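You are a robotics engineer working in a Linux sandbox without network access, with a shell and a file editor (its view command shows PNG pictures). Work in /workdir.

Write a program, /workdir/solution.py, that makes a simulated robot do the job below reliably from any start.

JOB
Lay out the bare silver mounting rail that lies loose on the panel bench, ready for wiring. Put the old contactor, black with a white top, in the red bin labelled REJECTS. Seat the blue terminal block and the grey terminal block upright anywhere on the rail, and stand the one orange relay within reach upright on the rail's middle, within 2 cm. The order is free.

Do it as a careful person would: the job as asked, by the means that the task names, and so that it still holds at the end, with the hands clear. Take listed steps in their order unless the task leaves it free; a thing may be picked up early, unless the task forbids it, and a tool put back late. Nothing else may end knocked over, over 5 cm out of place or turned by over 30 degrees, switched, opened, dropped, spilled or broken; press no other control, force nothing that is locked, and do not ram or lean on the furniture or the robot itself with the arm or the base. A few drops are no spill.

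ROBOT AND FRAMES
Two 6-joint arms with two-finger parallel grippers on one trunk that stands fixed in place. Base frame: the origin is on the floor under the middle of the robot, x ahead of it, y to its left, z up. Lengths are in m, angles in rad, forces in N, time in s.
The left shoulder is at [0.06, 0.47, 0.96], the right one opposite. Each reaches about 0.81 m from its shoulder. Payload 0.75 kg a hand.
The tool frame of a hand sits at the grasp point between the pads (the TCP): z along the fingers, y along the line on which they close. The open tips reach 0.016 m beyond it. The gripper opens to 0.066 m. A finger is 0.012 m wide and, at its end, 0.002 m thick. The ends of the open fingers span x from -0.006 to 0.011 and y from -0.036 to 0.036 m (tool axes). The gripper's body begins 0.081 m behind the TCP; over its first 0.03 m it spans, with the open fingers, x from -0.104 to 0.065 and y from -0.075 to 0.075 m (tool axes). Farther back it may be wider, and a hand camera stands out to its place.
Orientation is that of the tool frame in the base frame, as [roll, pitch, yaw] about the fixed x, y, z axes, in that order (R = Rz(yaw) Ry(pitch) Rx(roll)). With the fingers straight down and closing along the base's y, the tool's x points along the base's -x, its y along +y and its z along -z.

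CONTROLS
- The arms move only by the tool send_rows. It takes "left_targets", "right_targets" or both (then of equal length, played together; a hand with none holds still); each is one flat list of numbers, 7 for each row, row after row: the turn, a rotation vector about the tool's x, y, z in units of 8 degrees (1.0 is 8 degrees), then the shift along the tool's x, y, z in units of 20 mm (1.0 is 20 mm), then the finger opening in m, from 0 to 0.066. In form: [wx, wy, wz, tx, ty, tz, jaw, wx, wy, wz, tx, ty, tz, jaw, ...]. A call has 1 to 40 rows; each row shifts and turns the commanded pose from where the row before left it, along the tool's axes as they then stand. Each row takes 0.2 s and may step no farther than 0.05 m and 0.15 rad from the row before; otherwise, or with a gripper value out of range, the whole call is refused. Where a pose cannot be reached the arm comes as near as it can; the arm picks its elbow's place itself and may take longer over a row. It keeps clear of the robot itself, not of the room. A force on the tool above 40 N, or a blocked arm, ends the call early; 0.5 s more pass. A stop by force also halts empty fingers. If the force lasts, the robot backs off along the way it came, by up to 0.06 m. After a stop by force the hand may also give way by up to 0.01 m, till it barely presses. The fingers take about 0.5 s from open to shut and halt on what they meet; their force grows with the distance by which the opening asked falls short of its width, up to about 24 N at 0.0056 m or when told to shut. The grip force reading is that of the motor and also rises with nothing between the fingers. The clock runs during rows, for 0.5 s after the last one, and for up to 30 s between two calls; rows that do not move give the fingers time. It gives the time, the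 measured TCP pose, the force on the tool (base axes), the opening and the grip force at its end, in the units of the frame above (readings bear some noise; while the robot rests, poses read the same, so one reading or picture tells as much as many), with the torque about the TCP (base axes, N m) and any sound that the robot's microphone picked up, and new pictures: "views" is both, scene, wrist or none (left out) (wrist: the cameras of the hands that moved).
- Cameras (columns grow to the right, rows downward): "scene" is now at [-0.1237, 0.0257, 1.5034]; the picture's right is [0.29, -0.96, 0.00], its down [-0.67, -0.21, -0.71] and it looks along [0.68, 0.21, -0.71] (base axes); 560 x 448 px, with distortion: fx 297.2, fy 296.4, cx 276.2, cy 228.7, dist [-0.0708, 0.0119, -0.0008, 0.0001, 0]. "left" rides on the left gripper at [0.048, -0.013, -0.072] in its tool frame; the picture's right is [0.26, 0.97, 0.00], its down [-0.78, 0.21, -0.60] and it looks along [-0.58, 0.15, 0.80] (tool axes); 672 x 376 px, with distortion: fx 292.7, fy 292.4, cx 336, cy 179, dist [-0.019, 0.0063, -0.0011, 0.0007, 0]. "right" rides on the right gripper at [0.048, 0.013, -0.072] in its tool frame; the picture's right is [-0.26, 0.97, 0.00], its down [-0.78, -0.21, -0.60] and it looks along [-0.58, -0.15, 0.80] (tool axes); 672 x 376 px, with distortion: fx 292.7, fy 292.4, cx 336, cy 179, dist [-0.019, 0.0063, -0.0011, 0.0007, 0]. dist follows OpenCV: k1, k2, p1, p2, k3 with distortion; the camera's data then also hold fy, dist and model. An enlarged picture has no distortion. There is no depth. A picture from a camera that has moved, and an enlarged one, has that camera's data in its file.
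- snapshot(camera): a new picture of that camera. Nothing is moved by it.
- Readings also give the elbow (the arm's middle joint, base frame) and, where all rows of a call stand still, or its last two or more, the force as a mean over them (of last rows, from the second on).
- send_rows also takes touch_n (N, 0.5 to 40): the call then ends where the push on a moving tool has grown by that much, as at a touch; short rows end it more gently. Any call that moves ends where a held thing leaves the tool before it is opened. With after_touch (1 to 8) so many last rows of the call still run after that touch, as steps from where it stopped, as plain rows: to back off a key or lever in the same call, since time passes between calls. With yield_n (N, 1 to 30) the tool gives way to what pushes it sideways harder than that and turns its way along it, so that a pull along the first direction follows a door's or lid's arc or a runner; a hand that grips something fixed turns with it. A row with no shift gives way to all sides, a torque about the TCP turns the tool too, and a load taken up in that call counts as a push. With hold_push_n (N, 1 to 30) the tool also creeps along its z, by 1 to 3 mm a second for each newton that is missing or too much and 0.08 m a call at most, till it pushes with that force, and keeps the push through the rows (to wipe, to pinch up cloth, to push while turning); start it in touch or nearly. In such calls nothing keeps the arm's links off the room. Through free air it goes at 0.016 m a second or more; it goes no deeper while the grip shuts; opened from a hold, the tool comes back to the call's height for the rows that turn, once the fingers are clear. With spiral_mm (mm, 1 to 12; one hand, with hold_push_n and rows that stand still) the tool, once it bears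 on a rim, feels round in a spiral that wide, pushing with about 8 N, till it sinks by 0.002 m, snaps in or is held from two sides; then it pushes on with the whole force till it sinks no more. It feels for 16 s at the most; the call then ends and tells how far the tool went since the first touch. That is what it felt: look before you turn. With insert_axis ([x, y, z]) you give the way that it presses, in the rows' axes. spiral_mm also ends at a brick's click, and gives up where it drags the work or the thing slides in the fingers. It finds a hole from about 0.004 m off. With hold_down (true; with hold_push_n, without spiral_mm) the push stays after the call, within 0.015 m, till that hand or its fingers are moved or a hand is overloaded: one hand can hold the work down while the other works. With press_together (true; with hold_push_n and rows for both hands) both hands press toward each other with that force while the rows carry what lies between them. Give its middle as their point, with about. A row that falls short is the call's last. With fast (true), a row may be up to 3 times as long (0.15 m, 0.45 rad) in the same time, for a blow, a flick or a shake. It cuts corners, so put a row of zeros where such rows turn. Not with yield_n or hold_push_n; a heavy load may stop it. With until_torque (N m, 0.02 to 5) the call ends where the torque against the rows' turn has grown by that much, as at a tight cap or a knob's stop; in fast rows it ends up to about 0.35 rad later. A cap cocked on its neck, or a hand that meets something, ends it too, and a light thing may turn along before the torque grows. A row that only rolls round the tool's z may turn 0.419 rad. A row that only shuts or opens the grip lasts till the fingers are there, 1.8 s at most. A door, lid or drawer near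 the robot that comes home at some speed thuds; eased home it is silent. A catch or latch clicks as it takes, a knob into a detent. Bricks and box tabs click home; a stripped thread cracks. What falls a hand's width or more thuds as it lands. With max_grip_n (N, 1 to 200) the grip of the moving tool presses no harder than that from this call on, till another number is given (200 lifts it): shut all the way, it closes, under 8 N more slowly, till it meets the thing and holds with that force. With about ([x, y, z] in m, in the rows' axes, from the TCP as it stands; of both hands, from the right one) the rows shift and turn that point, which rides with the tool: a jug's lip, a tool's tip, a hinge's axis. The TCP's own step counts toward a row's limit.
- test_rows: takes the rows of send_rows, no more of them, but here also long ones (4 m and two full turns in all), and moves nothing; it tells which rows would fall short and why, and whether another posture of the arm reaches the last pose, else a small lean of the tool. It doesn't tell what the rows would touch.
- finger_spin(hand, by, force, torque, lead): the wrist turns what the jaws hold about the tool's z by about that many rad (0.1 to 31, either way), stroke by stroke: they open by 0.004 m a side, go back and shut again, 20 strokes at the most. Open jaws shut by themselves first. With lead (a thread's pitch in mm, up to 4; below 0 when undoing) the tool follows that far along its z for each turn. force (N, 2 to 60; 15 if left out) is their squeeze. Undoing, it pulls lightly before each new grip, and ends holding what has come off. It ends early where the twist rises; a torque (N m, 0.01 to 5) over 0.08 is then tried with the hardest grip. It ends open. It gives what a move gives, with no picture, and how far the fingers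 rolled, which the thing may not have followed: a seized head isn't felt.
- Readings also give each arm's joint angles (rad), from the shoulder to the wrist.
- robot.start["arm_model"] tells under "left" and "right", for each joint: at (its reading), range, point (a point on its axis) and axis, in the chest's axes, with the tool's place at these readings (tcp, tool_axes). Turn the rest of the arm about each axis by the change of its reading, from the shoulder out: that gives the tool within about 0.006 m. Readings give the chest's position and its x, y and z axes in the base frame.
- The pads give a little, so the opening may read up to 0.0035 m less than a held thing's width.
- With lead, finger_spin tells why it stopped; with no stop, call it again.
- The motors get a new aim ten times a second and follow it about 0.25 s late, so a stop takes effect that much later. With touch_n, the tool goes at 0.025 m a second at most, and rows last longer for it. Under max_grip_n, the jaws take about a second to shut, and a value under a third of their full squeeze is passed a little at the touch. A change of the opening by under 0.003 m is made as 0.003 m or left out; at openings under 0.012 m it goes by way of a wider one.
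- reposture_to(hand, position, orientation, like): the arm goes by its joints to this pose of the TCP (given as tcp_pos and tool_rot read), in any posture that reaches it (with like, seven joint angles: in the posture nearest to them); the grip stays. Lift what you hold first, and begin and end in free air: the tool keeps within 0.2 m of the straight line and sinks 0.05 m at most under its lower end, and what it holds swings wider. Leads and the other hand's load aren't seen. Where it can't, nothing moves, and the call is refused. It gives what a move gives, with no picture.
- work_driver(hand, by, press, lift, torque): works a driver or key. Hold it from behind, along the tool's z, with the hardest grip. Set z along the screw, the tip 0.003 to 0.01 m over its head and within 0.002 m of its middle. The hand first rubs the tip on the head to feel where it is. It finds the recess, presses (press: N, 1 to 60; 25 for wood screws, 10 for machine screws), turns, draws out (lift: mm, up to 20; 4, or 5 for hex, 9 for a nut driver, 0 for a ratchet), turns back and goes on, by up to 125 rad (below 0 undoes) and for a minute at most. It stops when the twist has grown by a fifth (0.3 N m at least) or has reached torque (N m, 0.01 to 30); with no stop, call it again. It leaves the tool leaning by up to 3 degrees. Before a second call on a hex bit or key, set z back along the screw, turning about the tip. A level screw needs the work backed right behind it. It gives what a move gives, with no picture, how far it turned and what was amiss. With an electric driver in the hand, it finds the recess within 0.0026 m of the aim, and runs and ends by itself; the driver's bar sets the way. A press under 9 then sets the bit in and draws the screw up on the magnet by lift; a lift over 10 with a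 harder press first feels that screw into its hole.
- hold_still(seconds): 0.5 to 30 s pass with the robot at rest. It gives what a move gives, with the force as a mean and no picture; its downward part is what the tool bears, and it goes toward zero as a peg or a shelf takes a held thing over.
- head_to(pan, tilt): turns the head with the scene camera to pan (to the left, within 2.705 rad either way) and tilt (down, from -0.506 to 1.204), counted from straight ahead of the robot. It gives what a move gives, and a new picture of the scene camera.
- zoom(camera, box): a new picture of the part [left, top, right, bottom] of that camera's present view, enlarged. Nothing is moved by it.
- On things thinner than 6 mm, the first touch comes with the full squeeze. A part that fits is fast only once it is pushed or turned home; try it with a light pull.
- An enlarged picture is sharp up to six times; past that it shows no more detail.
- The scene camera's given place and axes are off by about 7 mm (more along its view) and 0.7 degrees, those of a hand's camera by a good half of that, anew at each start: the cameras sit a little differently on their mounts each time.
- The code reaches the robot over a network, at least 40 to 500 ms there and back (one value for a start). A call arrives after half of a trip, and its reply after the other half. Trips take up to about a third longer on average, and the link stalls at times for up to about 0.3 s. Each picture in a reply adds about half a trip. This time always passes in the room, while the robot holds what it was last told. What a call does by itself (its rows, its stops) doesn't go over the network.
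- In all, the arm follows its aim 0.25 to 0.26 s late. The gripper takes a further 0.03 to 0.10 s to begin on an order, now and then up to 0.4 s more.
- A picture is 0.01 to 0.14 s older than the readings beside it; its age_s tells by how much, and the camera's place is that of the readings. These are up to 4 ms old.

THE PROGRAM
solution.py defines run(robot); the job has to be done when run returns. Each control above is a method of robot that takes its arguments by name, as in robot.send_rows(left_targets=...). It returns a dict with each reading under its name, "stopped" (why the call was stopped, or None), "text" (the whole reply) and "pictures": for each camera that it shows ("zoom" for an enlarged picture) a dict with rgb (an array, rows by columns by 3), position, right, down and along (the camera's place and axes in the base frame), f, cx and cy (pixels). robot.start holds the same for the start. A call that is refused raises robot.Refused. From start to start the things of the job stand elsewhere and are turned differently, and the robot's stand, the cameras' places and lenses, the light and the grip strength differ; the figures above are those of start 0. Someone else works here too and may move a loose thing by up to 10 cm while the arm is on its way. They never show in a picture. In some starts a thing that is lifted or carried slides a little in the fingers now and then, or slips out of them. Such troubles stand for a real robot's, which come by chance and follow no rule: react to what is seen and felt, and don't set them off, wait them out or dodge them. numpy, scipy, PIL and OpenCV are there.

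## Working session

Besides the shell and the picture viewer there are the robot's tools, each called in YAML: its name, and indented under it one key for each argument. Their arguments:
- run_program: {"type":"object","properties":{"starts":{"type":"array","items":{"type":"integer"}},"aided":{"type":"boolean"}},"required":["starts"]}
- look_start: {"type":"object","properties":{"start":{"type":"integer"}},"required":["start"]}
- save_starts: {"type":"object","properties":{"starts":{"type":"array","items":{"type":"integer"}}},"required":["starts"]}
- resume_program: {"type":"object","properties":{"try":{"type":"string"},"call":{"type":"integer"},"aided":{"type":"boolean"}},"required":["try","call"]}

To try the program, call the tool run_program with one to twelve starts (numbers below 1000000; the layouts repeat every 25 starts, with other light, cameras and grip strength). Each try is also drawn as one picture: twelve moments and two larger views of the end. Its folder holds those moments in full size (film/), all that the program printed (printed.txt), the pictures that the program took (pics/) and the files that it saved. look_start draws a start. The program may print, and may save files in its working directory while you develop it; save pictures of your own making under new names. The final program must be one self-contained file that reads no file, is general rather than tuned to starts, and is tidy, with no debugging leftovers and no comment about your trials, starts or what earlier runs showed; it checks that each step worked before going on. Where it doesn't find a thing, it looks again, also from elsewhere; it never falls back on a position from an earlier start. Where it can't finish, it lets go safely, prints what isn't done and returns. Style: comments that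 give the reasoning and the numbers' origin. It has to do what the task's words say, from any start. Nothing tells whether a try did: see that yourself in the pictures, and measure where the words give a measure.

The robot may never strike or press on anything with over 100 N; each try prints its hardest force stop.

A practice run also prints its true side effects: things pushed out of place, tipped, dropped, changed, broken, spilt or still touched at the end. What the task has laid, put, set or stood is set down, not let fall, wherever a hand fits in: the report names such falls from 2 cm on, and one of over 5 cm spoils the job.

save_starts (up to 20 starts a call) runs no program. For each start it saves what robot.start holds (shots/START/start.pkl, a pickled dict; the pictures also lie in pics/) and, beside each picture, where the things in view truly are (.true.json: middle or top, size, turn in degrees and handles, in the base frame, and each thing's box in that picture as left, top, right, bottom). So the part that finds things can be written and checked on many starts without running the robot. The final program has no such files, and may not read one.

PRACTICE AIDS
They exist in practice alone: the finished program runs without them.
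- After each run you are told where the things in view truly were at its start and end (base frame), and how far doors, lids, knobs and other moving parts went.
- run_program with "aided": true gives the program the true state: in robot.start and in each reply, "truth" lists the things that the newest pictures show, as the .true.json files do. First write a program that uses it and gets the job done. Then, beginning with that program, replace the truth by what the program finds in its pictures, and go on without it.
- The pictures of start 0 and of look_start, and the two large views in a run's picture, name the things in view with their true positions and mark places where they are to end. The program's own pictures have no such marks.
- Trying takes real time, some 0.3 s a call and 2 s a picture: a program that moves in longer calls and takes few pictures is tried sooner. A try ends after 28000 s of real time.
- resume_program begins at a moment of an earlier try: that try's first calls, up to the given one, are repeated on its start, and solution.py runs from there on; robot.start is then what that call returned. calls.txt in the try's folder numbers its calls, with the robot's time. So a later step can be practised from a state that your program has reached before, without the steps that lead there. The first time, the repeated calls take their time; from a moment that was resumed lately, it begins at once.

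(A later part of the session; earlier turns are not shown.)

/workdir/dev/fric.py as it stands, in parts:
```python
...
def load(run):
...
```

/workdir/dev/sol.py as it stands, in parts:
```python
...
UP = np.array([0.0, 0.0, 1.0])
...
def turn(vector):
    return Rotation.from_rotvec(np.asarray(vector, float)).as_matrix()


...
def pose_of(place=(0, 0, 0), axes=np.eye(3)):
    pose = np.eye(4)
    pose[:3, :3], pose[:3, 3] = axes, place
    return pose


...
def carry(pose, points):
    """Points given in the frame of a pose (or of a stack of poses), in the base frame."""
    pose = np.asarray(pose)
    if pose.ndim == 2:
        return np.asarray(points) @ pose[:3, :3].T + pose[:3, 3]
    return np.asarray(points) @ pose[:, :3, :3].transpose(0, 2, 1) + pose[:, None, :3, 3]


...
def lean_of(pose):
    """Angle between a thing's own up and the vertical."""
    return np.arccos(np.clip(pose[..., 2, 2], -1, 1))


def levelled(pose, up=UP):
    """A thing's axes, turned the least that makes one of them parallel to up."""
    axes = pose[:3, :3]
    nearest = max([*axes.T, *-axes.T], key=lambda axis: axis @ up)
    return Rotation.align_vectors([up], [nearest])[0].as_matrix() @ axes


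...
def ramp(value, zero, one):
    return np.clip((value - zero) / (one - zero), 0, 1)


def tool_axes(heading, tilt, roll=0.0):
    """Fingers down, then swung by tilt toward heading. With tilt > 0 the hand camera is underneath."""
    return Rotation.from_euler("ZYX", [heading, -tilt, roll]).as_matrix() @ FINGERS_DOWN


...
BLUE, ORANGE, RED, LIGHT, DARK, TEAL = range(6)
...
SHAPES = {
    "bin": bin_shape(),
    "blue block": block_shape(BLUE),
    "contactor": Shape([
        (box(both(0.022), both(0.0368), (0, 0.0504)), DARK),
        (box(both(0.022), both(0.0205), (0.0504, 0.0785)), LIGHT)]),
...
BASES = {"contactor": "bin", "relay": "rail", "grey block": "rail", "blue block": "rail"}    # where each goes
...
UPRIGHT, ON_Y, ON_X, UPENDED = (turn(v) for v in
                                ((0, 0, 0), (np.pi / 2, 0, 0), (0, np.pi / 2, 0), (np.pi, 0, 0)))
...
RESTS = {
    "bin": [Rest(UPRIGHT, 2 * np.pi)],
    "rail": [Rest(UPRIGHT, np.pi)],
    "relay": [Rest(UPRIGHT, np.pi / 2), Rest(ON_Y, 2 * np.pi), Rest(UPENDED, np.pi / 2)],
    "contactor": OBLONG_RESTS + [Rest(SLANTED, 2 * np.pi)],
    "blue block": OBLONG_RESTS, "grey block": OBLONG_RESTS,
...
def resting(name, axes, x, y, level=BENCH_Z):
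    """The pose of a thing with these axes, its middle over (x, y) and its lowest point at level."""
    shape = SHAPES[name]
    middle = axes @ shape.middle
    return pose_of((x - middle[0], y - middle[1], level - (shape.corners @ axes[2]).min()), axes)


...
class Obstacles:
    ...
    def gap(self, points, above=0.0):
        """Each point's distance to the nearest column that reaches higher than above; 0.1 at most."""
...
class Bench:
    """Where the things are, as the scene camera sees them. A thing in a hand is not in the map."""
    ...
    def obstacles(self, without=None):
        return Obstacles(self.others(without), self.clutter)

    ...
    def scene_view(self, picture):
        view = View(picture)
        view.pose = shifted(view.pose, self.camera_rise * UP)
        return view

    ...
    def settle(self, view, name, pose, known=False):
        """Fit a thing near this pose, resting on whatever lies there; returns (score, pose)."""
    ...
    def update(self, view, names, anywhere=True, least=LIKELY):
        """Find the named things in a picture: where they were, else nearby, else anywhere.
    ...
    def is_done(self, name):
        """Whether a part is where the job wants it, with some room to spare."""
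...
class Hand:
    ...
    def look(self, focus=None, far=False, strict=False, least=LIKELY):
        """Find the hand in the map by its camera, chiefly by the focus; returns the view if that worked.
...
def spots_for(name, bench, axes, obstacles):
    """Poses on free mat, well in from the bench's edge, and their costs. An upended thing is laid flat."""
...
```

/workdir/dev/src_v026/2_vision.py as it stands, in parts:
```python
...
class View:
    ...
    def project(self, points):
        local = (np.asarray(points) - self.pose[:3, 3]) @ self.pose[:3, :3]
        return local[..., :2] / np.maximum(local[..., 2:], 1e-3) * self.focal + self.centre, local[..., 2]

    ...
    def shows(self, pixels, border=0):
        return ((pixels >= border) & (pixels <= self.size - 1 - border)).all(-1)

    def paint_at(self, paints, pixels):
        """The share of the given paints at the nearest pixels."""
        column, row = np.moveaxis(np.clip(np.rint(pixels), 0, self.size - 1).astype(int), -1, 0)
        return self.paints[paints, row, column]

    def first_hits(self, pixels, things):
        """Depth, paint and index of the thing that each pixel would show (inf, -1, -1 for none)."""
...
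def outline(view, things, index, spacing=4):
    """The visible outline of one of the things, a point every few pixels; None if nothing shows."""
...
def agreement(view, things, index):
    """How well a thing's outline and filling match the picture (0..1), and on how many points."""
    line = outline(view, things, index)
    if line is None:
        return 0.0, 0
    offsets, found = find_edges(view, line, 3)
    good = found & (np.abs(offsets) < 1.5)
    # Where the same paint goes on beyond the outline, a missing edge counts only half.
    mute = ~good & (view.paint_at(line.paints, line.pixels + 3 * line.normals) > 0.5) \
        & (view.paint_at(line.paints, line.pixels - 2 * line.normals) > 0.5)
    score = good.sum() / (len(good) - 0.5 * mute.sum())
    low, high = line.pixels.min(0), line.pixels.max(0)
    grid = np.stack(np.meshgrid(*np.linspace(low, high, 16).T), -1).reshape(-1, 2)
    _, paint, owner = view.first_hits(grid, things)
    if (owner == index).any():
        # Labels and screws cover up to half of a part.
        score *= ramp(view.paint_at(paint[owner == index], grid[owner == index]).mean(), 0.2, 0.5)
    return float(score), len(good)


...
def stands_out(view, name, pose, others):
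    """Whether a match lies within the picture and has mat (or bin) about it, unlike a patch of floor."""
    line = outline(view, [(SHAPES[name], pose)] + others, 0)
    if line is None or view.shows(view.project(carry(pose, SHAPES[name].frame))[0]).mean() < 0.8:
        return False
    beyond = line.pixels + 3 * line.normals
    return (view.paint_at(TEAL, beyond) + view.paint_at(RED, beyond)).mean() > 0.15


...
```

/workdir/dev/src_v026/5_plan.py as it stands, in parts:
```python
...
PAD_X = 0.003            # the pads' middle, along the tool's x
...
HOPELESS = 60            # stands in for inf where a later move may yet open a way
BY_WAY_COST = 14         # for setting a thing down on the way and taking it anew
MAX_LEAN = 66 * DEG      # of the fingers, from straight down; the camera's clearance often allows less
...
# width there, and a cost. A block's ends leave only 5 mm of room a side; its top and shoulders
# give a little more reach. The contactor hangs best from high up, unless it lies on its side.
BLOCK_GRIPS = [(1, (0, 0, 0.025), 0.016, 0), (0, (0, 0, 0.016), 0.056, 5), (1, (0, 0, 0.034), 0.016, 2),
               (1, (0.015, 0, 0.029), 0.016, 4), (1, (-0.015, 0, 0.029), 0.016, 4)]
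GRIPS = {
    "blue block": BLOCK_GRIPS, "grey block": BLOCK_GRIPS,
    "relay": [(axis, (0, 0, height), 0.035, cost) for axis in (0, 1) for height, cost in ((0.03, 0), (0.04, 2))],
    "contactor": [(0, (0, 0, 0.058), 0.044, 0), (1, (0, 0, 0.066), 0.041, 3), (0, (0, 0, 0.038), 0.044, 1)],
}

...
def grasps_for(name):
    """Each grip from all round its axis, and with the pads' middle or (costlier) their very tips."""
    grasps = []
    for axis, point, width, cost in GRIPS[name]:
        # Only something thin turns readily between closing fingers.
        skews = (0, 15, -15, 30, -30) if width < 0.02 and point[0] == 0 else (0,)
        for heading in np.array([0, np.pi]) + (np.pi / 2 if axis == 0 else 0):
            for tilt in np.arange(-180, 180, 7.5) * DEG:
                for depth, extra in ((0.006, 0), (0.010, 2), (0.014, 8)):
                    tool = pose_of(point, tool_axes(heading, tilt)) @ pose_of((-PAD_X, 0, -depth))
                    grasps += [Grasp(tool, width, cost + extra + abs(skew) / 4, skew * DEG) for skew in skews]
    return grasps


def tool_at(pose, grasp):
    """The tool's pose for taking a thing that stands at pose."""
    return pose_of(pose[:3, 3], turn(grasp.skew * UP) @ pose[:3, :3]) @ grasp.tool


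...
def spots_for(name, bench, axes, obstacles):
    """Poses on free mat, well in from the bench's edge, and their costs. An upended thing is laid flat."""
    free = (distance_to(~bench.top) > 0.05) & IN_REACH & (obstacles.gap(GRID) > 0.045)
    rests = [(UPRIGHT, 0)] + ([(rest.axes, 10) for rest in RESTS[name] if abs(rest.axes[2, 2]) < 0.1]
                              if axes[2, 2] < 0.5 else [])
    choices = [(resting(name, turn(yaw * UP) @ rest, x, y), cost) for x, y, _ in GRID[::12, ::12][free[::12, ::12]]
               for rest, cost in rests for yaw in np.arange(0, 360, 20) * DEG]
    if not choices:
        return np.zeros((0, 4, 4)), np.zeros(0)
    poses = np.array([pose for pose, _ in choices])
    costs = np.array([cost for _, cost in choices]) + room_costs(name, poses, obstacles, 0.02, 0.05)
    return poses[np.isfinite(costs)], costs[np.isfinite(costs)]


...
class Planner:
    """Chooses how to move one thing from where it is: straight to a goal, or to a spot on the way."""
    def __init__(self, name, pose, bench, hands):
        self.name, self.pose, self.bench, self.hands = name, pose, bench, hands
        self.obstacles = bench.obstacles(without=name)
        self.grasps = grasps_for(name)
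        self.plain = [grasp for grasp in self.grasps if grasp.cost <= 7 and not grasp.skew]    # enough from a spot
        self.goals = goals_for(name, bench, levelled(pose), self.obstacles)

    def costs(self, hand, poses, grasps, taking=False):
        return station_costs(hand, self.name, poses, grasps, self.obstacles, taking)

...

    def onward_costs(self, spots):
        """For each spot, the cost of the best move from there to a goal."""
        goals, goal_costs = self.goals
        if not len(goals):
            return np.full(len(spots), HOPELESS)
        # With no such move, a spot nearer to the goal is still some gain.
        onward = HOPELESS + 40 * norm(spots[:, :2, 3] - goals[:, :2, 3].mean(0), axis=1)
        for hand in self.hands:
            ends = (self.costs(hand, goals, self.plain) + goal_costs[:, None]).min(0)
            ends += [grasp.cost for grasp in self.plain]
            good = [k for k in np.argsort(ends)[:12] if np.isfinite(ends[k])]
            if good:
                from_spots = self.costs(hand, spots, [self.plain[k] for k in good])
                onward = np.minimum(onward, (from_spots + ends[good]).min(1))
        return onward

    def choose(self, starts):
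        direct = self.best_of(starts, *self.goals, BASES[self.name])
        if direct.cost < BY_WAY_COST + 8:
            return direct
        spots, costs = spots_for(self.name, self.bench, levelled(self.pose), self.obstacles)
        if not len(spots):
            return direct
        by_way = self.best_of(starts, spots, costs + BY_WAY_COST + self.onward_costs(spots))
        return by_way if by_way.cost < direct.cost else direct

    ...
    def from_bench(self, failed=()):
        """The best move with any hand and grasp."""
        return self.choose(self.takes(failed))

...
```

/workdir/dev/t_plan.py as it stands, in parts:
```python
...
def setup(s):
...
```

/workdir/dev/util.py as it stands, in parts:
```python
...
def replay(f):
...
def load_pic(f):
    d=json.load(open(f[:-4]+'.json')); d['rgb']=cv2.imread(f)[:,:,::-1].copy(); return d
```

```bash
cd /workdir/dev; python3 - <<'E'
import cv2,numpy as np
a=cv2.imread('../runs/027_start232/v042_survey.jpg'); b=cv2.imread('../runs/027_start232/v058_survey.jpg'); print(a.shape)
c=cv2.imread('../runs/027_start241/v060_look.jpg'); d=cv2.imread('../runs/027_start241/v059_look.jpg')
f=lambda x: cv2.resize(x,(800,int(800*x.shape[0]/x.shape[1])),interpolation=cv2.INTER_CUBIC)
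h,w=a.shape[:2]; cr=lambda x:x[int(h*.35):int(h*.9),int(w*.35):int(w*.85)]
cv2.imwrite('a.png',np.vstack([np.hstack([f(cr(a)),f(cr(b))]),np.hstack([f(c),f(d)])]))
E
grep -E "^    go|look(6[7-9]|7[01])|TROUBLE" ../runs/027_start241/dev.txt | sed -n '/look67/,/TROUBLE/p' | cut -c1-150
```

```text
(445, 560, 3)
  look67 rail   dp [ 0.3 -0.2 -1.2] dr [ 0.  -0.1  0.1] bin1.00/128 rela0.97/99 fing1.00/70 held0.97/87 dgrip [-0.2  0.1  0.1] [-0.1 -0.4  0.2] low 27
    go 8mm miss [-1.1  0.3 -1.9] 0.2deg d596 legs 1 F9 t=1085 lead [ -3  -3 -17] sh [-52  -3] 
    go 2mm miss [-2.2 -0.3 -7.6] 0.9deg d597 legs 2 F23 t=1088 lead [ -2 -10  -9] sh [-52 -10] 
    go 8mm miss [ 2.9 -2.1  4. ] 1.0deg d598 legs 1 F9 t=1090 lead [  1 -60  -9] sh [-60 -10] 
    go 4mm miss [-1.4 -0.1 -2.4] 0.6deg d597 legs 2 F16 t=1092 lead [  0 -27   3] sh [-64 -10] 
  look68 rail   dp [ 0.1 -0.1 -0.6] dr [ 0.1  0.1 -0. ] bin0.99/134 rela0.90/134 fing1.00/65 held0.98/89 dgrip [-0.2 -0.1  0.2] [ 0.1 -0.4  0. ] low 1
    go 3mm miss [0.8 0.7 3.1] 0.1deg d598 legs 1 F30 t=1095 lead [ -1 -68  20] sh [-68 -10] 
    go 3mm miss [ 0.5  1.7 -2.2] 0.1deg d596 legs 2 F13 t=1098 lead [ -3 -20   3] sh [-63 -10] 
    go 3mm miss [-0.4  1.4 -2.9] 0.4deg d597 legs 2 F5 t=1101 lead [ -5 -11  -4] sh [-63 -11] 
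    go 3mm miss [-1.1 -0.9 -2.5] 0.2deg d597 legs 1 F10 t=1103 lead [ -3 -49 -12] sh [-62 -11] 
  look69 rail   dp [0.1 0.1 0.6] dr [-0. -0. -0.] bin0.99/135 rela0.91/115 fing1.00/65 held0.99/91 dgrip [ 0.  0. -0.] [-0.   0.1  0. ] low 17.4 lean 
    go 2mm miss [ 1.2 -0.8  3.1] 0.5deg d598 legs 1 F10 t=1106 lead [  0 -51  -1] sh [-64 -11] 
    go 3mm miss [-0.8  0.7 -3.5] 0.3deg d596 legs 2 F18 t=1108 lead [  0 -20 -16] sh [-64 -11] 
    go 4mm miss [-0.4  0.5 -0.7] 0.2deg d597 legs 2 F14 t=1111 lead [  0 -10 -19] sh [-64 -10] 
    go 1mm miss [ 1.2 -0.4  3.9] 0.5deg d597 legs 1 F10 t=1113 lead [ -2 -48 -13] sh [-64 -10] 
  look70 rail   dp [0.2 0.  0.5] dr [-0. -0.  0.] bin1.00/129 rela0.96/103 fing1.00/70 held0.98/102 dgrip [ 0.1  0.  -0.1] [-0.1  0.1  0. ] low 23.9 l
    go 5mm miss [ 1.4 -0.5  5.7] 0.3deg d599 legs 1 F14 t=1115 lead [ -2 -32  21] sh [-64 -18] 
    go 6mm miss [-1.3  1.5 -8.6] 0.7deg d595 legs 2 F12 t=1120 lead [ -2 -26 -12] sh [-60 -18] 
    go 9mm miss [0.1 0.4 3.7] 0.2deg d597 legs 4 F11 t=1124 lead [ -3 -47  -6] sh [-57 -18] 
    go 4mm miss [ 0.4 -0.   0.4] 0.3deg d596 legs 1 F15 t=1126 lead [ -3 -12 -18] sh [-57 -12] 
  look71 rail   dp [ 0.   0.1 -0.2] dr [ 0.   0.  -0.1] bin0.97/133 rela0.95/112 fing1.00/68 held0.96/98 dgrip [-0.1 -0.   0.1] [ 0.1 -0.2  0. ] low 1
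 TROUBLE(set) the grey block could not be lined up
```

View /workdir/dev/a.png

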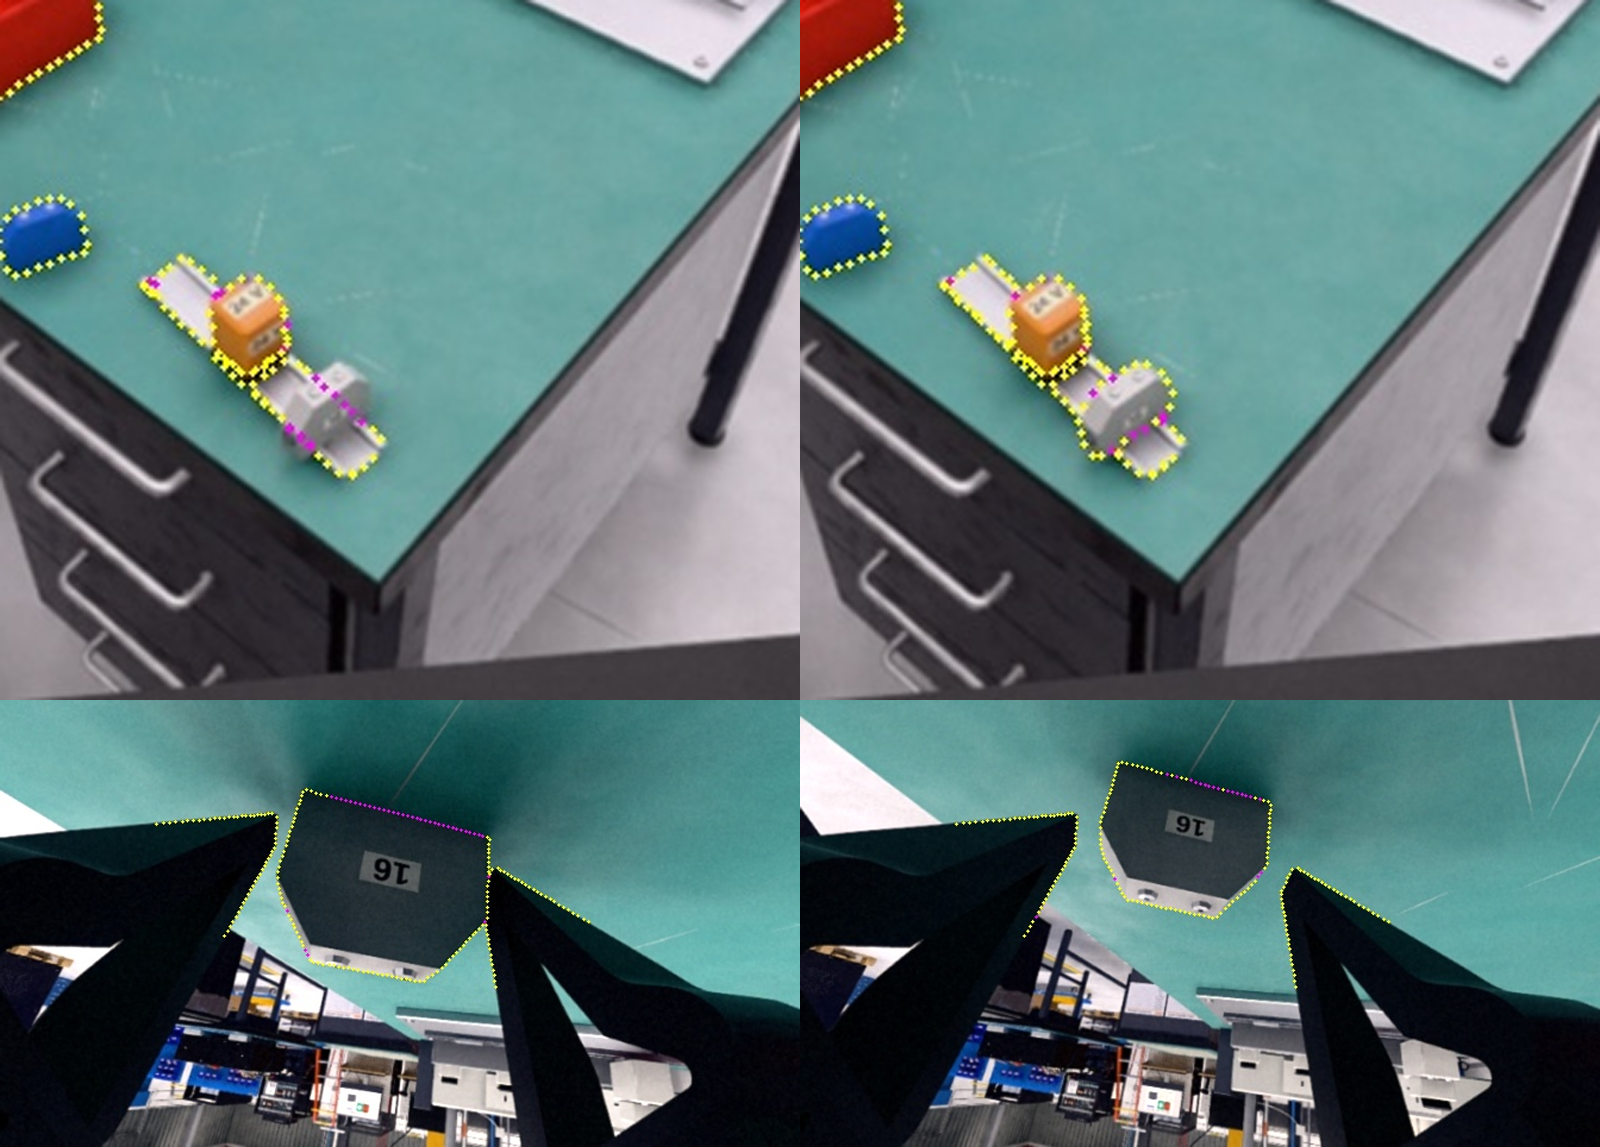

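```bash
cd /workdir; cp -r src dev/src_v027; python3 - <<'E'
p='src/2_vision.py'; s=open(p).read()
s=s.replace('''    if (owner == index).any():
        # Labels and screws cover up to half of a part.
        score *= ramp(view.paint_at(paint[owner == index], grid[owner == index]).mean(), 0.2, 0.5)
''','''    paint, grid = paint[owner == index], grid[owner == index]
    if len(grid):
        # Labels and screws cover up to half of a part. In a hand's shade, a whole face may look dark.
        filling = np.maximum(view.paint_at(paint, grid), 0.5 * view.close * view.paint_at(DARK, grid))
        score *= ramp(filling.mean(), 0.2, 0.5)
''')
s=s.replace('''    """Whether a match lies within the picture and has mat (or bin) about it, unlike a patch of floor."""
    line = outline(view, [(SHAPES[name], pose)] + others, 0)
    if line is None or view.shows(view.project(carry(pose, SHAPES[name].frame))[0]).mean() < 0.8:
        return False
    beyond = line.pixels + 3 * line.normals
    return (view.paint_at(TEAL, beyond) + view.paint_at(RED, beyond)).mean() > 0.15
''','''    """Whether a match lies within the picture, and is no patch of floor nor a piece of another thing."""
    line = outline(view, [(SHAPES[name], pose)] + others, 0)
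    if line is None or view.shows(view.project(carry(pose, SHAPES[name].frame))[0]).mean() < 0.8:
        return False
    within, beyond = line.pixels - 2 * line.normals, line.pixels + 3 * line.normals
    return ((view.paint_at(TEAL, beyond) + view.paint_at(RED, beyond)).mean() > 0.15
            and (view.first_hits(within, others)[1] != line.paints).mean() > 0.3)
''')
open(p,'w').write(s)
p='src/5_plan.py'; s=open(p).read()
old=s[s.index("    def onward_costs(self, spots):"):s.index("    def choose(self, starts):")]
new='''    def onward_costs(self, spots):
        """For each spot, the cost of the best way from there to a goal."""
        goals, goal_costs = self.goals
        if not len(goals):
            return np.full(len(spots), HOPELESS)
        # With no such way, a spot nearer to the goal is still some gain.
        onward = HOPELESS + 40 * norm(spots[:, :2, 3] - goals[:, :2, 3].mean(0), axis=1)
        tools = np.array([grasp.tool for grasp in self.plain])
        ups, rests = np.unique(np.round(spots[:, 2, :3], 2) + 0.0, axis=0, return_inverse=True)
        for hand in self.hands:
            ends = (self.costs(hand, goals, self.plain) + goal_costs[:, None]).min(0)
            ends += [grasp.cost for grasp in self.plain]
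            for rest, up in enumerate(ups):
                # A thing that lies needs a grasp that leans well both before and after it is stood up.
                # If no such grasp serves a goal, it is stood up on one more spot.
                leans = np.arccos(np.clip(-tools[:, :3, 2] @ np.array([up, UP]).T, -1, 1)).max(1)
                rests_cost = ends if up[2] > 0.5 else np.minimum(ends, 2 * BY_WAY_COST + 10 * leans)
                usable = np.flatnonzero((leans < MAX_LEAN) & (np.abs(tools[:, :3, 1] @ up) < 0.35) & np.isfinite(rests_cost))
                good, here = usable[np.argsort(rests_cost[usable])[:12]], rests.ravel() == rest
                if len(good):
                    from_spots = self.costs(hand, spots[here], [self.plain[k] for k in good])
                    onward[here] = np.minimum(onward[here], (from_spots + rests_cost[good]).min(1))
        return onward

'''
s=s.replace(old,new.replace('rests_cost','after')); open(p,'w').write(s)
E
dev/build.sh; cat > dev/t26.py <<'E'
from t_plan import *
# a fallen part at a random free place: how many ideal moves till it is done?
def chain(b,hands,n):
    o=''
    for k in range(6):
        if b.is_done(n): return k,o
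        t=time.time(); m=Planner(n,b.poses[n],b,hands).from_bench()
        if not m.hand: return 9,o+' NONE'
        T=tool_at(b.poses[n],m.grasp); G=m.goal@m.grasp.tool
        o+=f' | {m.hand.side[0]}{m.cost:.0f} t{-np.degrees(np.arcsin(T[2,0])):.0f}>{-np.degrees(np.arcsin(G[2,0])):.0f} {"up" if lean_of(m.goal)<0.5 else "ly"}{"" if m.base else "*"} {time.time()-t:.0f}s'
        b.poses[n]=m.goal
    return 9,o
if sys.argv[1]=='229':
    b,hands=setup(4)
    for f in (32,48,62):
        b.poses,b.top,b.clutter=pickle.load(open(f'../runs/027_start229/map{f:03d}.pkl','rb')); print(f,*chain(b,hands,'relay'),flush=True)
else:
    rng=np.random.default_rng(int(sys.argv[1]))
    for i in range(int(sys.argv[2])):
        s=int(rng.integers(25)); b,hands=setup(s); n=['relay','blue block','relay','grey block','contactor'][i%5]
        p0=b.poses.pop(n); ob=b.obstacles(); r=int(rng.integers(1,len(RESTS[n])))
        while True:
            xy=p0[:2,3]+(b.poses[BASES[n]][:2,3]-p0[:2,3])*rng.random()+rng.normal(0,.03,2)
            p=resting(n,turn(rng.random()*2*np.pi*UP)@RESTS[n][r].axes,*xy)
            if ob.gap(carry(p,SHAPES[n].frame)).min()>0.01: break
        b.poses[n]=p; print(s,n,'rest',r,xy*1e3,*chain(b,hands,n),flush=True)
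E
cd dev; (OMP_NUM_THREADS=1 timeout 280 python3 t26.py 229 > o0.txt 2>&1; OMP_NUM_THREADS=1 timeout 200 python3 t26.py 2 15 >> o0.txt 2>&1 ) &  OMP_NUM_THREADS=1 timeout 280 python3 t26.py 1 25 > o1.txt 2>&1; wait; cat o0.txt o1.txt
```

```text
32 4  | r101 t53>52 ly* 2s | r68 t7>7 ly* 5s | r23 t-37>52 up* 5s | r2 t22>23 up 0s
48 3  | r76 t30>30 ly* 3s | l23 t-37>53 up* 6s | r1 t22>23 up 0s
62 3  | r73 t23>23 ly* 2s | r23 t-37>53 up* 4s | r1 t23>23 up 0s
20 relay rest 1 [ 515.4 -306.3] 2  | r25 t-37>53 up* 4s | r4 t38>38 up 0s
20 blue block rest 3 [581.1  92.9] 2  | l55 t-38>52 ly* 5s | l11 t45>-45 up 0s
14 relay rest 2 [545.7 -99.2] 3  | l96 t52>-38 ly* 2s | l26 t-37>52 up* 4s | l3 t30>30 up 0s
3 grey block rest 1 [ 659.3 -102. ] 9  NONE
13 contactor rest 2 [ 467.1 -149.8] 1  | l68 t45>-45 up 6s
5 relay rest 1 [479.9 -96.3] 2  | r27 t-37>53 up* 5s | r5 t30>30 up 0s
21 blue block rest 1 [364.5  36.1] 9  | l107 t7>7 ly* 3s | l105 t-0>-0 ly* 3s | l105 t-0>-0 ly* 3s | l105 t-0>-0 ly* 3s | l105 t-0>-0 ly* 3s | l105 t-0>-0 ly* 3s
0 relay rest 1 [ 493.3 -142.9] 3  | r61 t8>8 ly* 3s | r35 t-37>52 up* 4s | r13 t-37>-38 up 0s
12 grey block rest 2 [444.8 279.7] 2  | l35 t-7>-7 ly* 17s | l8 t52>-38 up 0s
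11 contactor rest 2 [422.5 -28.9] 2  | r28 t-37>53 up* 6s | l5 t30>30 up 0s
11 relay rest 1 [ 508.6 -138.3] 2  | r38 t-30>60 up* 4s | l2 t15>15 up 0s
2 blue block rest 3 [349.8 -85.4] 3  | r44 t-38>52 ly* 5s | l24 t-37>53 up* 8s | l2 t30>30 up 0s
21 relay rest 2 [583.4  -1. ] 2  | r65 t52>-38 ly* 2s | l18 t-37>53 up 0s
0 grey block rest 1 [587.9 -36.4] 2  | r61 t-37>53 up* 3s | r10 t30>30 up 0s
20 contactor rest 4 [ 620.2 -146.5] 2  | r103 t30>60 ly* 5s | l19 t45>-45 up 0s
11 relay rest 2 [463.6 -87.1] 9  NONE
2 blue block rest 1 [ 426.7 -105.3] 2  | r45 t-37>53 up* 3s | l2 t30>30 up 0s
7 relay rest 2 [563.7 -52. ] 9  NONE
10 grey block rest 2 [518.2  28. ] 2  | r41 t45>45 ly* 8s | l7 t-37>53 up 0s
17 contactor rest 3 [554.8 -43.7] 2  | r42 t45>-45 ly* 5s | l12 t45>-45 up 1s
21 relay rest 2 [547.3   8.7] 9  NONE
6 blue block rest 3 [421.4  93.1] 9  NONE
8 relay rest 2 [ 493.8 -128.9] 3  | r104 t-38>52 ly* 2s | r46 t15>15 ly* 4s | r10 t-37>53 up 0s
7 grey block rest 1 [552.1 -62.8] 9  NONE
19 contactor rest 2 [553.1 -85.7] 2  | r133 t52>52 ly* 4s | l18 t37>-53 up 0s
0 relay rest 2 [ 467.7 -133.8] 3  | r109 t-38>52 ly* 2s | r61 t-0>-0 ly* 4s | r22 t53>-38 up 0s
16 blue block rest 3 [405.4 115.9] 2  | l41 t-38>52 ly* 3s | l8 t-37>53 up 0s
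2 relay rest 1 [ 589.5 -254.9] 2  | r30 t-37>53 up* 4s | r3 t30>30 up 0s
8 grey block rest 3 [ 635.2 -126.7] 2  | r56 t45>-45 ly* 6s | l9 t45>-45 up 0s
4 contactor rest 3 [ 539.1 -122.8] 9  NONE
8 relay rest 1 [ 549.9 -100.3] 1  | r13 t37>-53 up 0s
7 blue block rest 3 [416.2 110.6] 9  NONE
24 relay rest 1 [ 553.1 -215.2] 2  | r35 t-37>52 up* 5s | r14 t15>15 up 0s
12 grey block rest 3 [460.6 382. ] 9  NONE
12 contactor rest 2 [477.9 380.3] 1  | l12 t37>-53 up 1s
0 relay rest 2 [ 505.8 -143.2] 9  NONE
10 blue block rest 2 [478.1 133.4] 2  | l34 t-15>-15 ly* 7s | l8 t-37>53 up 0s
14 relay rest 1 [558.8 -99.9] 9  NONE
13 grey block rest 2 [527.  -29.9] 1  | l18 t45>-45 up 0s
14 contactor rest 4 [417.5 -41.9] 2  | r47 t-15>15 ly* 6s | l18 t-45>45 up 1s
```

```bash
cd /workdir; python3 - <<'E'
p='src/5_plan.py'; s=open(p).read()
s=s.replace('''# give a little more reach. The contactor hangs best from high up, unless it lies on its side.
BLOCK_GRIPS = [(1, (0, 0, 0.025), 0.016, 0), (0, (0, 0, 0.016), 0.056, 5), (1, (0, 0, 0.034), 0.016, 2),
               (1, (0.015, 0, 0.029), 0.016, 4), (1, (-0.015, 0, 0.029), 0.016, 4)]
''','''# give a little more reach. The contactor hangs best from high up, unless it lies on its side.
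# A grip from top to foot only serves to fetch a fallen part nearer or to turn it about.
BLOCK_GRIPS = [(1, (0, 0, 0.025), 0.016, 0), (0, (0, 0, 0.016), 0.056, 5), (1, (0, 0, 0.034), 0.016, 2),
               (1, (0.015, 0, 0.029), 0.016, 4), (1, (-0.015, 0, 0.029), 0.016, 4), (2, (0, 0, 0.022), 0.0437, 8)]
''')
s=s.replace('''    "relay": [(axis, (0, 0, height), 0.035, cost) for axis in (0, 1) for height, cost in ((0.03, 0), (0.04, 2))],
''','''    "relay": [(axis, (0, 0, height), 0.035, cost) for axis in (0, 1) for height, cost in ((0.03, 0), (0.04, 2))]
    + [(2, (0, 0, 0.027), 0.0542, 8)],
''')
s=s.replace('''        for heading in np.array([0, np.pi]) + (np.pi / 2 if axis == 0 else 0):
''','''        across = pose_of(point, (turn(np.pi / 2 * UP), UPRIGHT, ON_Y)[axis])        # its y lies along the axis
        for heading in (0, np.pi):
''')
s=s.replace('''tool = pose_of(point, tool_axes(heading, tilt)) @ pose_of((-PAD_X, 0, -depth))''','''tool = across @ pose_of(axes=tool_axes(heading, tilt)) @ pose_of((-PAD_X, 0, -depth))''')
s=s.replace('''    """Poses on free mat, well in from the bench's edge, and their costs. An upended thing is laid flat."""
''','''    """Poses on free mat, well in from the bench's edge, and their costs.

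    A fallen thing may also stay on its side, and an upended one may be laid on any side.
    """
''')
s=s.replace('''    rests = [(UPRIGHT, 0)] + ([(rest.axes, 10) for rest in RESTS[name] if abs(rest.axes[2, 2]) < 0.1]
                              if axes[2, 2] < 0.5 else [])
''','''    sides = [axes] if abs(axes[2, 2]) < 0.5 else [ON_Y, ON_Y.T, ON_X, ON_X.T] if axes[2, 2] < 0 else []
    rests = [(UPRIGHT, 0)] + [(side, 10) for side in sides]
''')
s=s.replace('''        if not len(goals):
            return np.full(len(spots), HOPELESS)
        # With no such way, a spot nearer to the goal is still some gain.
        onward = HOPELESS + 40 * norm(spots[:, :2, 3] - goals[:, :2, 3].mean(0), axis=1)
''','''        # With no such way, it is still some gain to stand upright, or nearer to the goal.
        onward = (HOPELESS * (1 + (lean_of(spots) > 0.5))
                  + 40 * norm((spots - self.bench.poses[BASES[self.name]])[:, :2, 3], axis=1))
        if not len(goals):
            return onward
''')
open(p,'w').write(s)
E
dev/build.sh; cd dev; (OMP_NUM_THREADS=1 timeout 100 python3 t26.py 229 > o0.txt 2>&1; OMP_NUM_THREADS=1 timeout 200 python3 t26.py 2 15 >> o0.txt 2>&1 ) &  OMP_NUM_THREADS=1 timeout 300 python3 t26.py 1 25 > o1.txt 2>&1; wait; cat o0.txt o1.txt
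```

```text
32 3  | r100 t53>52 ly* 2s | r25 t-37>52 up* 5s | r2 t22>23 up 0s
48 3  | r76 t30>30 ly* 3s | l23 t-38>53 up* 6s | r1 t22>23 up 0s
62 3  | r73 t23>23 ly* 2s | l23 t-38>53 up* 7s | r1 t22>23 up 0s
20 relay rest 1 [ 515.4 -306.3] 2  | r25 t-37>53 up* 4s | r4 t38>38 up 0s
20 blue block rest 3 [581.1  92.9] 2  | l55 t-38>52 ly* 7s | l11 t45>-45 up 0s
14 relay rest 2 [545.7 -99.2] 3  | l96 t52>-38 ly* 5s | l26 t-37>52 up* 5s | l3 t30>30 up 0s
3 grey block rest 1 [ 659.3 -102. ] 9  NONE
13 contactor rest 2 [ 467.1 -149.8] 1  | l68 t45>-45 up 6s
5 relay rest 1 [479.9 -96.3] 2  | r27 t-37>53 up* 5s | r5 t30>30 up 0s
21 blue block rest 1 [364.5  36.1] 9  | l167 t7>8 ly* 3s | l165 t0>0 ly* 3s | l165 t0>0 ly* 3s | l165 t0>0 ly* 3s | l165 t0>0 ly* 3s | l165 t0>0 ly* 3s
0 relay rest 1 [ 493.3 -142.9] 3  | r60 t15>15 ly* 4s | r34 t-37>52 up* 5s | r13 t-37>-38 up 0s
12 grey block rest 2 [444.8 279.7] 2  | l35 t-7>-8 ly* 16s | l8 t53>-38 up 0s
11 contactor rest 2 [422.5 -28.9] 2  | r28 t-37>53 up* 5s | l5 t30>30 up 0s
11 relay rest 1 [ 508.6 -138.3] 2  | r38 t-30>60 up* 5s | l2 t15>15 up 0s
2 blue block rest 3 [349.8 -85.4] 3  | r44 t-38>52 ly* 8s | l24 t-37>53 up* 8s | l2 t30>30 up 0s
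21 relay rest 2 [583.4  -1. ] 2  | r65 t52>-38 ly* 4s | l18 t-37>53 up 0s
0 grey block rest 1 [587.9 -36.4] 2  | r61 t-37>53 up* 2s | r10 t30>30 up 0s
20 contactor rest 4 [ 620.2 -146.5] 2  | r103 t30>60 ly* 4s | l19 t45>-45 up 1s
11 relay rest 2 [463.6 -87.1] 2  | r69 t45>-45 ly* 5s | l13 t52>-38 up 0s
2 blue block rest 1 [ 426.7 -105.3] 2  | r45 t-37>53 up* 3s | l2 t30>30 up 0s
7 relay rest 2 [563.7 -52. ] 9  NONE
10 grey block rest 2 [518.2  28. ] 2  | r41 t45>45 ly* 7s | l8 t53>-38 up 0s
17 contactor rest 3 [554.8 -43.7] 2  | r42 t45>-45 ly* 7s | l12 t45>-45 up 1s
21 relay rest 2 [547.3   8.7] 9  NONE
6 blue block rest 3 [421.4  93.1] 3  | l50 t-38>52 ly* 6s | r24 t52>-38 up* 8s | l2 t22>22 up 0s
8 relay rest 2 [ 493.8 -128.9] 2  | r62 t53>-38 ly* 6s | l11 t45>-45 up 0s
7 grey block rest 1 [552.1 -62.8] 9  | r192 t23>23 ly* 2s | r177 t8>8 ly* 3s | r175 t8>8 ly* 2s | r175 t8>8 ly* 3s | r175 t8>8 ly* 3s | r175 t8>8 ly* 3s
19 contactor rest 2 [553.1 -85.7] 2  | r129 t52>52 ly* 3s | l12 t45>-45 up 0s
0 relay rest 2 [ 467.7 -133.8] 4  | r169 t-38>52 ly* 5s | r55 t23>23 ly* 4s | r34 t-37>52 up* 5s | r13 t-37>-38 up 0s
16 blue block rest 3 [405.4 115.9] 2  | l40 t-38>52 ly* 7s | l8 t-37>53 up 0s
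2 relay rest 1 [ 589.5 -254.9] 2  | r30 t-37>53 up* 4s | r3 t30>30 up 0s
8 grey block rest 3 [ 635.2 -126.7] 2  | r56 t45>-45 ly* 8s | l9 t45>-45 up 0s
4 contactor rest 3 [ 539.1 -122.8] 2  | r69 t52>-38 ly* 10s | l15 t45>-45 up 1s
8 relay rest 1 [ 549.9 -100.3] 1  | r13 t37>-53 up 0s
7 blue block rest 3 [416.2 110.6] 2  | l42 t-38>52 ly* 6s | r19 t52>-37 up 0s
24 relay rest 1 [ 553.1 -215.2] 2  | r35 t-37>52 up* 6s | r14 t15>15 up 0s
12 grey block rest 3 [460.6 382. ] 9  NONE
12 contactor rest 2 [477.9 380.3] 1  | l12 t37>-53 up 1s
0 relay rest 2 [ 505.8 -143.2] 4  | r164 t-38>52 ly* 5s | r55 t22>22 ly* 4s | r35 t-37>53 up* 5s | r13 t-38>-38 up 0s
10 blue block rest 2 [478.1 133.4] 2  | l34 t-15>-15 ly* 6s | l8 t-38>53 up 0s
14 relay rest 1 [558.8 -99.9] 3  | r76 t30>30 ly* 2s | r25 t-37>52 up* 5s | l2 t30>30 up 0s
13 grey block rest 2 [527.  -29.9] 1  | l18 t45>-45 up 0s
14 contactor rest 4 [417.5 -41.9] 2  | r47 t-15>15 ly* 5s | l18 t-45>45 up 1s
```

```bash
cd /workdir/dev; cat > t27.py <<'E'
from t_plan import *
b,hands=setup(21); n='blue block'
b.poses[n]=resting(n,turn(0.5*UP)@ON_Y,0.3645,0.0361)
P=Planner(n,b.poses[n],b,hands); spots,c=spots_for(n,b,levelled(P.pose),P.obstacles); ly=spots[lean_of(spots)>0.5]; print(len(P.goals[0]),len(spots),len(ly))
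up=ly[0,2,:3]; tools=np.array([g.tool for g in P.plain]); leans=np.arccos(np.clip(-tools[:,:3,2]@np.array([up,UP]).T,-1,1))
us=np.flatnonzero((leans.max(1)<MAX_LEAN)&(np.abs(tools[:,:3,1]@up)<0.35))
for h in hands:
    ends=(P.costs(h,P.goals[0],P.plain)+P.goals[1][:,None]).min(0) if len(P.goals[0]) else np.full(len(tools),np.inf)
    fs=P.costs(h,ly,[P.plain[k] for k in us]).min(0); ups=P.costs(h,spots[lean_of(spots)<0.5],[P.plain[k] for k in us]).min(0)
    for j,k in enumerate(us): print(h.side,np.degrees(leans[k]),P.plain[k].cost,round(ends[k],1),round(fs[j],1),round(ups[j],1))
E
OMP_NUM_THREADS=1 python3 t27.py | head -24
```

```text
16 3783 1861
left [30. 60.] 5.0 inf inf inf
left [30. 60.] 7.0 inf inf inf
left [37.5 52.5] 5.0 inf inf inf
left [37.5 52.5] 7.0 inf inf inf
left [45. 45.] 5.0 inf inf inf
left [45. 45.] 7.0 inf inf inf
left [52.5 37.5] 5.0 inf inf 4.6
left [52.5 37.5] 7.0 inf inf 2.8
left [60. 30.] 5.0 inf inf 2.8
left [60. 30.] 7.0 inf inf 1.4
left [60. 30.] 5.0 1.0 inf 4.1
left [60. 30.] 7.0 1.0 inf 0.7
left [52.5 37.5] 5.0 1.4 inf 4.4
left [52.5 37.5] 7.0 1.6 inf 1.2
left [45. 45.] 5.0 inf inf 6.3
left [45. 45.] 7.0 inf inf 2.9
left [37.5 52.5] 5.0 inf inf 12.1
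left [37.5 52.5] 7.0 inf inf 9.1
left [30. 60.] 5.0 inf inf inf
left [30. 60.] 7.0 inf inf inf
right [30. 60.] 5.0 inf inf inf
right [30. 60.] 7.0 inf inf inf
right [37.5 52.5] 5.0 inf inf inf
```

```bash
cd /workdir; python3 - <<'E'
p='src/5_plan.py'; s=open(p).read()
s=s.replace('''        self.plain = [grasp for grasp in self.grasps if grasp.cost <= 7 and not grasp.skew]    # enough from a spot
''','''        # From a spot the cheap grasps are enough, though a block that lies flat takes the very fingertips.
        self.plain = [grasp for grasp in self.grasps if not grasp.skew and (grasp.cost <= 7 or lean_of(pose) > 0.5)]
''')
old=s[s.index("            for rest, up in enumerate(ups):"):s.index("        return onward\n\n    def choose")]
new='''            for rest, up in enumerate(ups):
                # A thing that lies needs a grasp that suits both before and after it is stood up. If
                # that grasp serves no goal, the thing is stood up on one more spot.
                leans = np.arccos(np.clip(-tools[:, :3, 2] @ np.array([up, UP]).T, -1, 1)).max(1)
                after = ends if up[2] > 0.5 else np.minimum(ends, 2 * BY_WAY_COST + 10 * leans)
                good = np.flatnonzero((leans < MAX_LEAN) & (np.abs(tools[:, :3, 1] @ up) < 0.35) & np.isfinite(after))
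                good, here = good[np.argsort(after[good])[:12 if up[2] > 0.5 else 40]], rests.ravel() == rest
                if len(good):
                    from_spots = self.costs(hand, spots[here], [self.plain[k] for k in good])
                    onward[here] = np.minimum(onward[here], (from_spots + after[good]).min(1))
'''
s=s.replace(old,new); open(p,'w').write(s)
E
dev/build.sh; cd dev; cat > t28.py <<'E'
from util import *
import importlib.util,os
# replay every saved look of a run with the old and the new code
os.system('cat src_v027/[0-9]_*.py > /tmp/old_sol.py'); sys.path.insert(0,'/tmp'); import old_sol, sol, util
def one(mod,f):
    util.Bench,util.Hand,util.View=mod.Bench,mod.Hand,mod.View
    h,focus,k=replay(f)
    try: r='ok' if h.look(focus,**k) else 'unseen'
    except mod.Trouble as e: r='FAIL'
    return r,h.pose,h.grip
n=0
for f in sum([sorted(glob.glob(f'../runs/027_start{s}/look*.pkl')) for s in sys.argv[1:]],[]):
    a,b=one(old_sol,f),one(sol,f); n+=1
    d=norm((a[1]-b[1])[:3,3])*1e3; g=0 if a[2] is None else norm((a[2]-b[2])[:3,3])*1e3
    if a[0]!=b[0] or d>0.5 or g>0.5: print(f[8:],a[0],b[0],f'{d:.1f} {g:.1f}',flush=True)
print(n,'looks')
E
cat > t29.py <<'E'
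from util import *
d='../runs/027_start232/'
poses,top,cl=pickle.load(open(d+'map058.pkl','rb')); rise=float([l for l in open(d+'dev.txt') if l.startswith('scene rise')][0].split()[2])/1e3
for f in sorted(glob.glob(d+'pics/*_zoom.png'))[4:]:
    b=Bench(type('R',(),{'start':{'head pan, tilt':[0,0]}})); b.top=top; b.camera_rise=rise; b.poses=dict(poses); v=b.scene_view(load_pic(f))
    k=b.settle(v,'grey block',poses['grey block'],known=True)[0]; s=b.update(v,['grey block']); print(f[-12:],round(k,2),s,b.poses['grey block'][:2,3]*1e3)
E
(OMP_NUM_THREADS=1 python3 t29.py > o0.txt 2>&1; OMP_NUM_THREADS=1 timeout 330 python3 t28.py 241 232 244 229 228 >> o0.txt 2>&1 ) &  OMP_NUM_THREADS=1 timeout 350 python3 t26.py 1 25 > o1.txt 2>&1; wait; cat o0.txt o1.txt
```

```text
141_zoom.png 0.17 {'grey block': np.float64(0.6111111111111112)} [346.7 -21. ]
187_zoom.png 0.82 {'grey block': np.float64(0.8421052631578947)} [314.6 -53.4]
217_zoom.png 0.85 {'grey block': np.float64(0.8)} [314.7 -53.4]
234_zoom.png 0.8 {'grey block': np.float64(0.8)} [314.8 -53.4]
246_zoom.png 0.82 {'grey block': np.float64(0.8780487804878049)} [315.2 -53.4]
261_zoom.png 0.8 {'grey block': np.float64(0.8)} [314.8 -53.4]
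292_zoom.png 0.8 {'grey block': np.float64(0.8205128205128205)} [314.6 -53.6]
027_start241/look055.pkl FAIL ok 0.5 0.0
027_start241/look060.pkl FAIL ok 0.5 0.0
292 looks
11 relay rest 2 [463.6 -87.1] 2  | r69 t45>-45 ly* 17s | l13 t52>-38 up 0s
2 blue block rest 1 [ 426.7 -105.3] 2  | r45 t-37>53 up* 4s | l2 t30>30 up 0s
7 relay rest 2 [563.7 -52. ] 9  NONE
10 grey block rest 2 [518.2  28. ] 2  | r40 t45>45 ly* 9s | l6 t-37>53 up 0s
17 contactor rest 3 [554.8 -43.7] 2  | r42 t45>-45 ly* 13s | l12 t45>-45 up 1s
21 relay rest 2 [547.3   8.7] 9  NONE
6 blue block rest 3 [421.4  93.1] 3  | l50 t-38>52 ly* 12s | r24 t52>-38 up* 10s | l2 t22>22 up 0s
8 relay rest 2 [ 493.8 -128.9] 2  | r62 t53>-38 ly* 14s | l11 t45>-45 up 0s
7 grey block rest 1 [552.1 -62.8] 3  | r107 t23>23 ly* 3s | r46 t-37>53 up* 4s | r4 t15>15 up 0s
19 contactor rest 2 [553.1 -85.7] 2  | r129 t52>52 ly* 5s | l12 t45>-45 up 0s
0 relay rest 2 [ 467.7 -133.8] 4  | r169 t-38>52 ly* 13s | r55 t23>23 ly* 6s | r34 t-37>52 up* 6s | r13 t-37>-38 up 0s
16 blue block rest 3 [405.4 115.9] 2  | l40 t-38>52 ly* 13s | l8 t-37>53 up 0s
2 relay rest 1 [ 589.5 -254.9] 2  | r30 t-37>53 up* 6s | r3 t30>30 up 0s
8 grey block rest 3 [ 635.2 -126.7] 2  | r56 t45>-45 ly* 15s | l9 t45>-45 up 0s
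4 contactor rest 3 [ 539.1 -122.8] 2  | r69 t52>-38 ly* 16s | l15 t45>-45 up 1s
8 relay rest 1 [ 549.9 -100.3] 1  | r13 t37>-53 up 0s
7 blue block rest 3 [416.2 110.6] 2  | l42 t-38>52 ly* 13s | r19 t52>-37 up 0s
24 relay rest 1 [ 553.1 -215.2] 2  | r35 t-37>52 up* 7s | r14 t15>15 up 0s
12 grey block rest 3 [460.6 382. ] 9  NONE
12 contactor rest 2 [477.9 380.3] 1  | l12 t37>-53 up 1s
0 relay rest 2 [ 505.8 -143.2] 4  | r86 t-38>52 ly* 14s | l49 t-0>0 ly* 6s | l30 t-37>52 up* 7s | l9 t37>38 up 0s
10 blue block rest 2 [478.1 133.4] 2  | l33 t-15>-15 ly* 8s | l6 t-37>53 up 0s
14 relay rest 1 [558.8 -99.9] 3  | r75 t30>30 ly* 4s | r25 t-37>52 up* 7s | l2 t30>30 up 0s
13 grey block rest 2 [527.  -29.9] 1  | l18 t45>-45 up 0s
14 contactor rest 4 [417.5 -41.9] 2  | r47 t-15>15 ly* 8s | l18 t-45>45 up 1s
```

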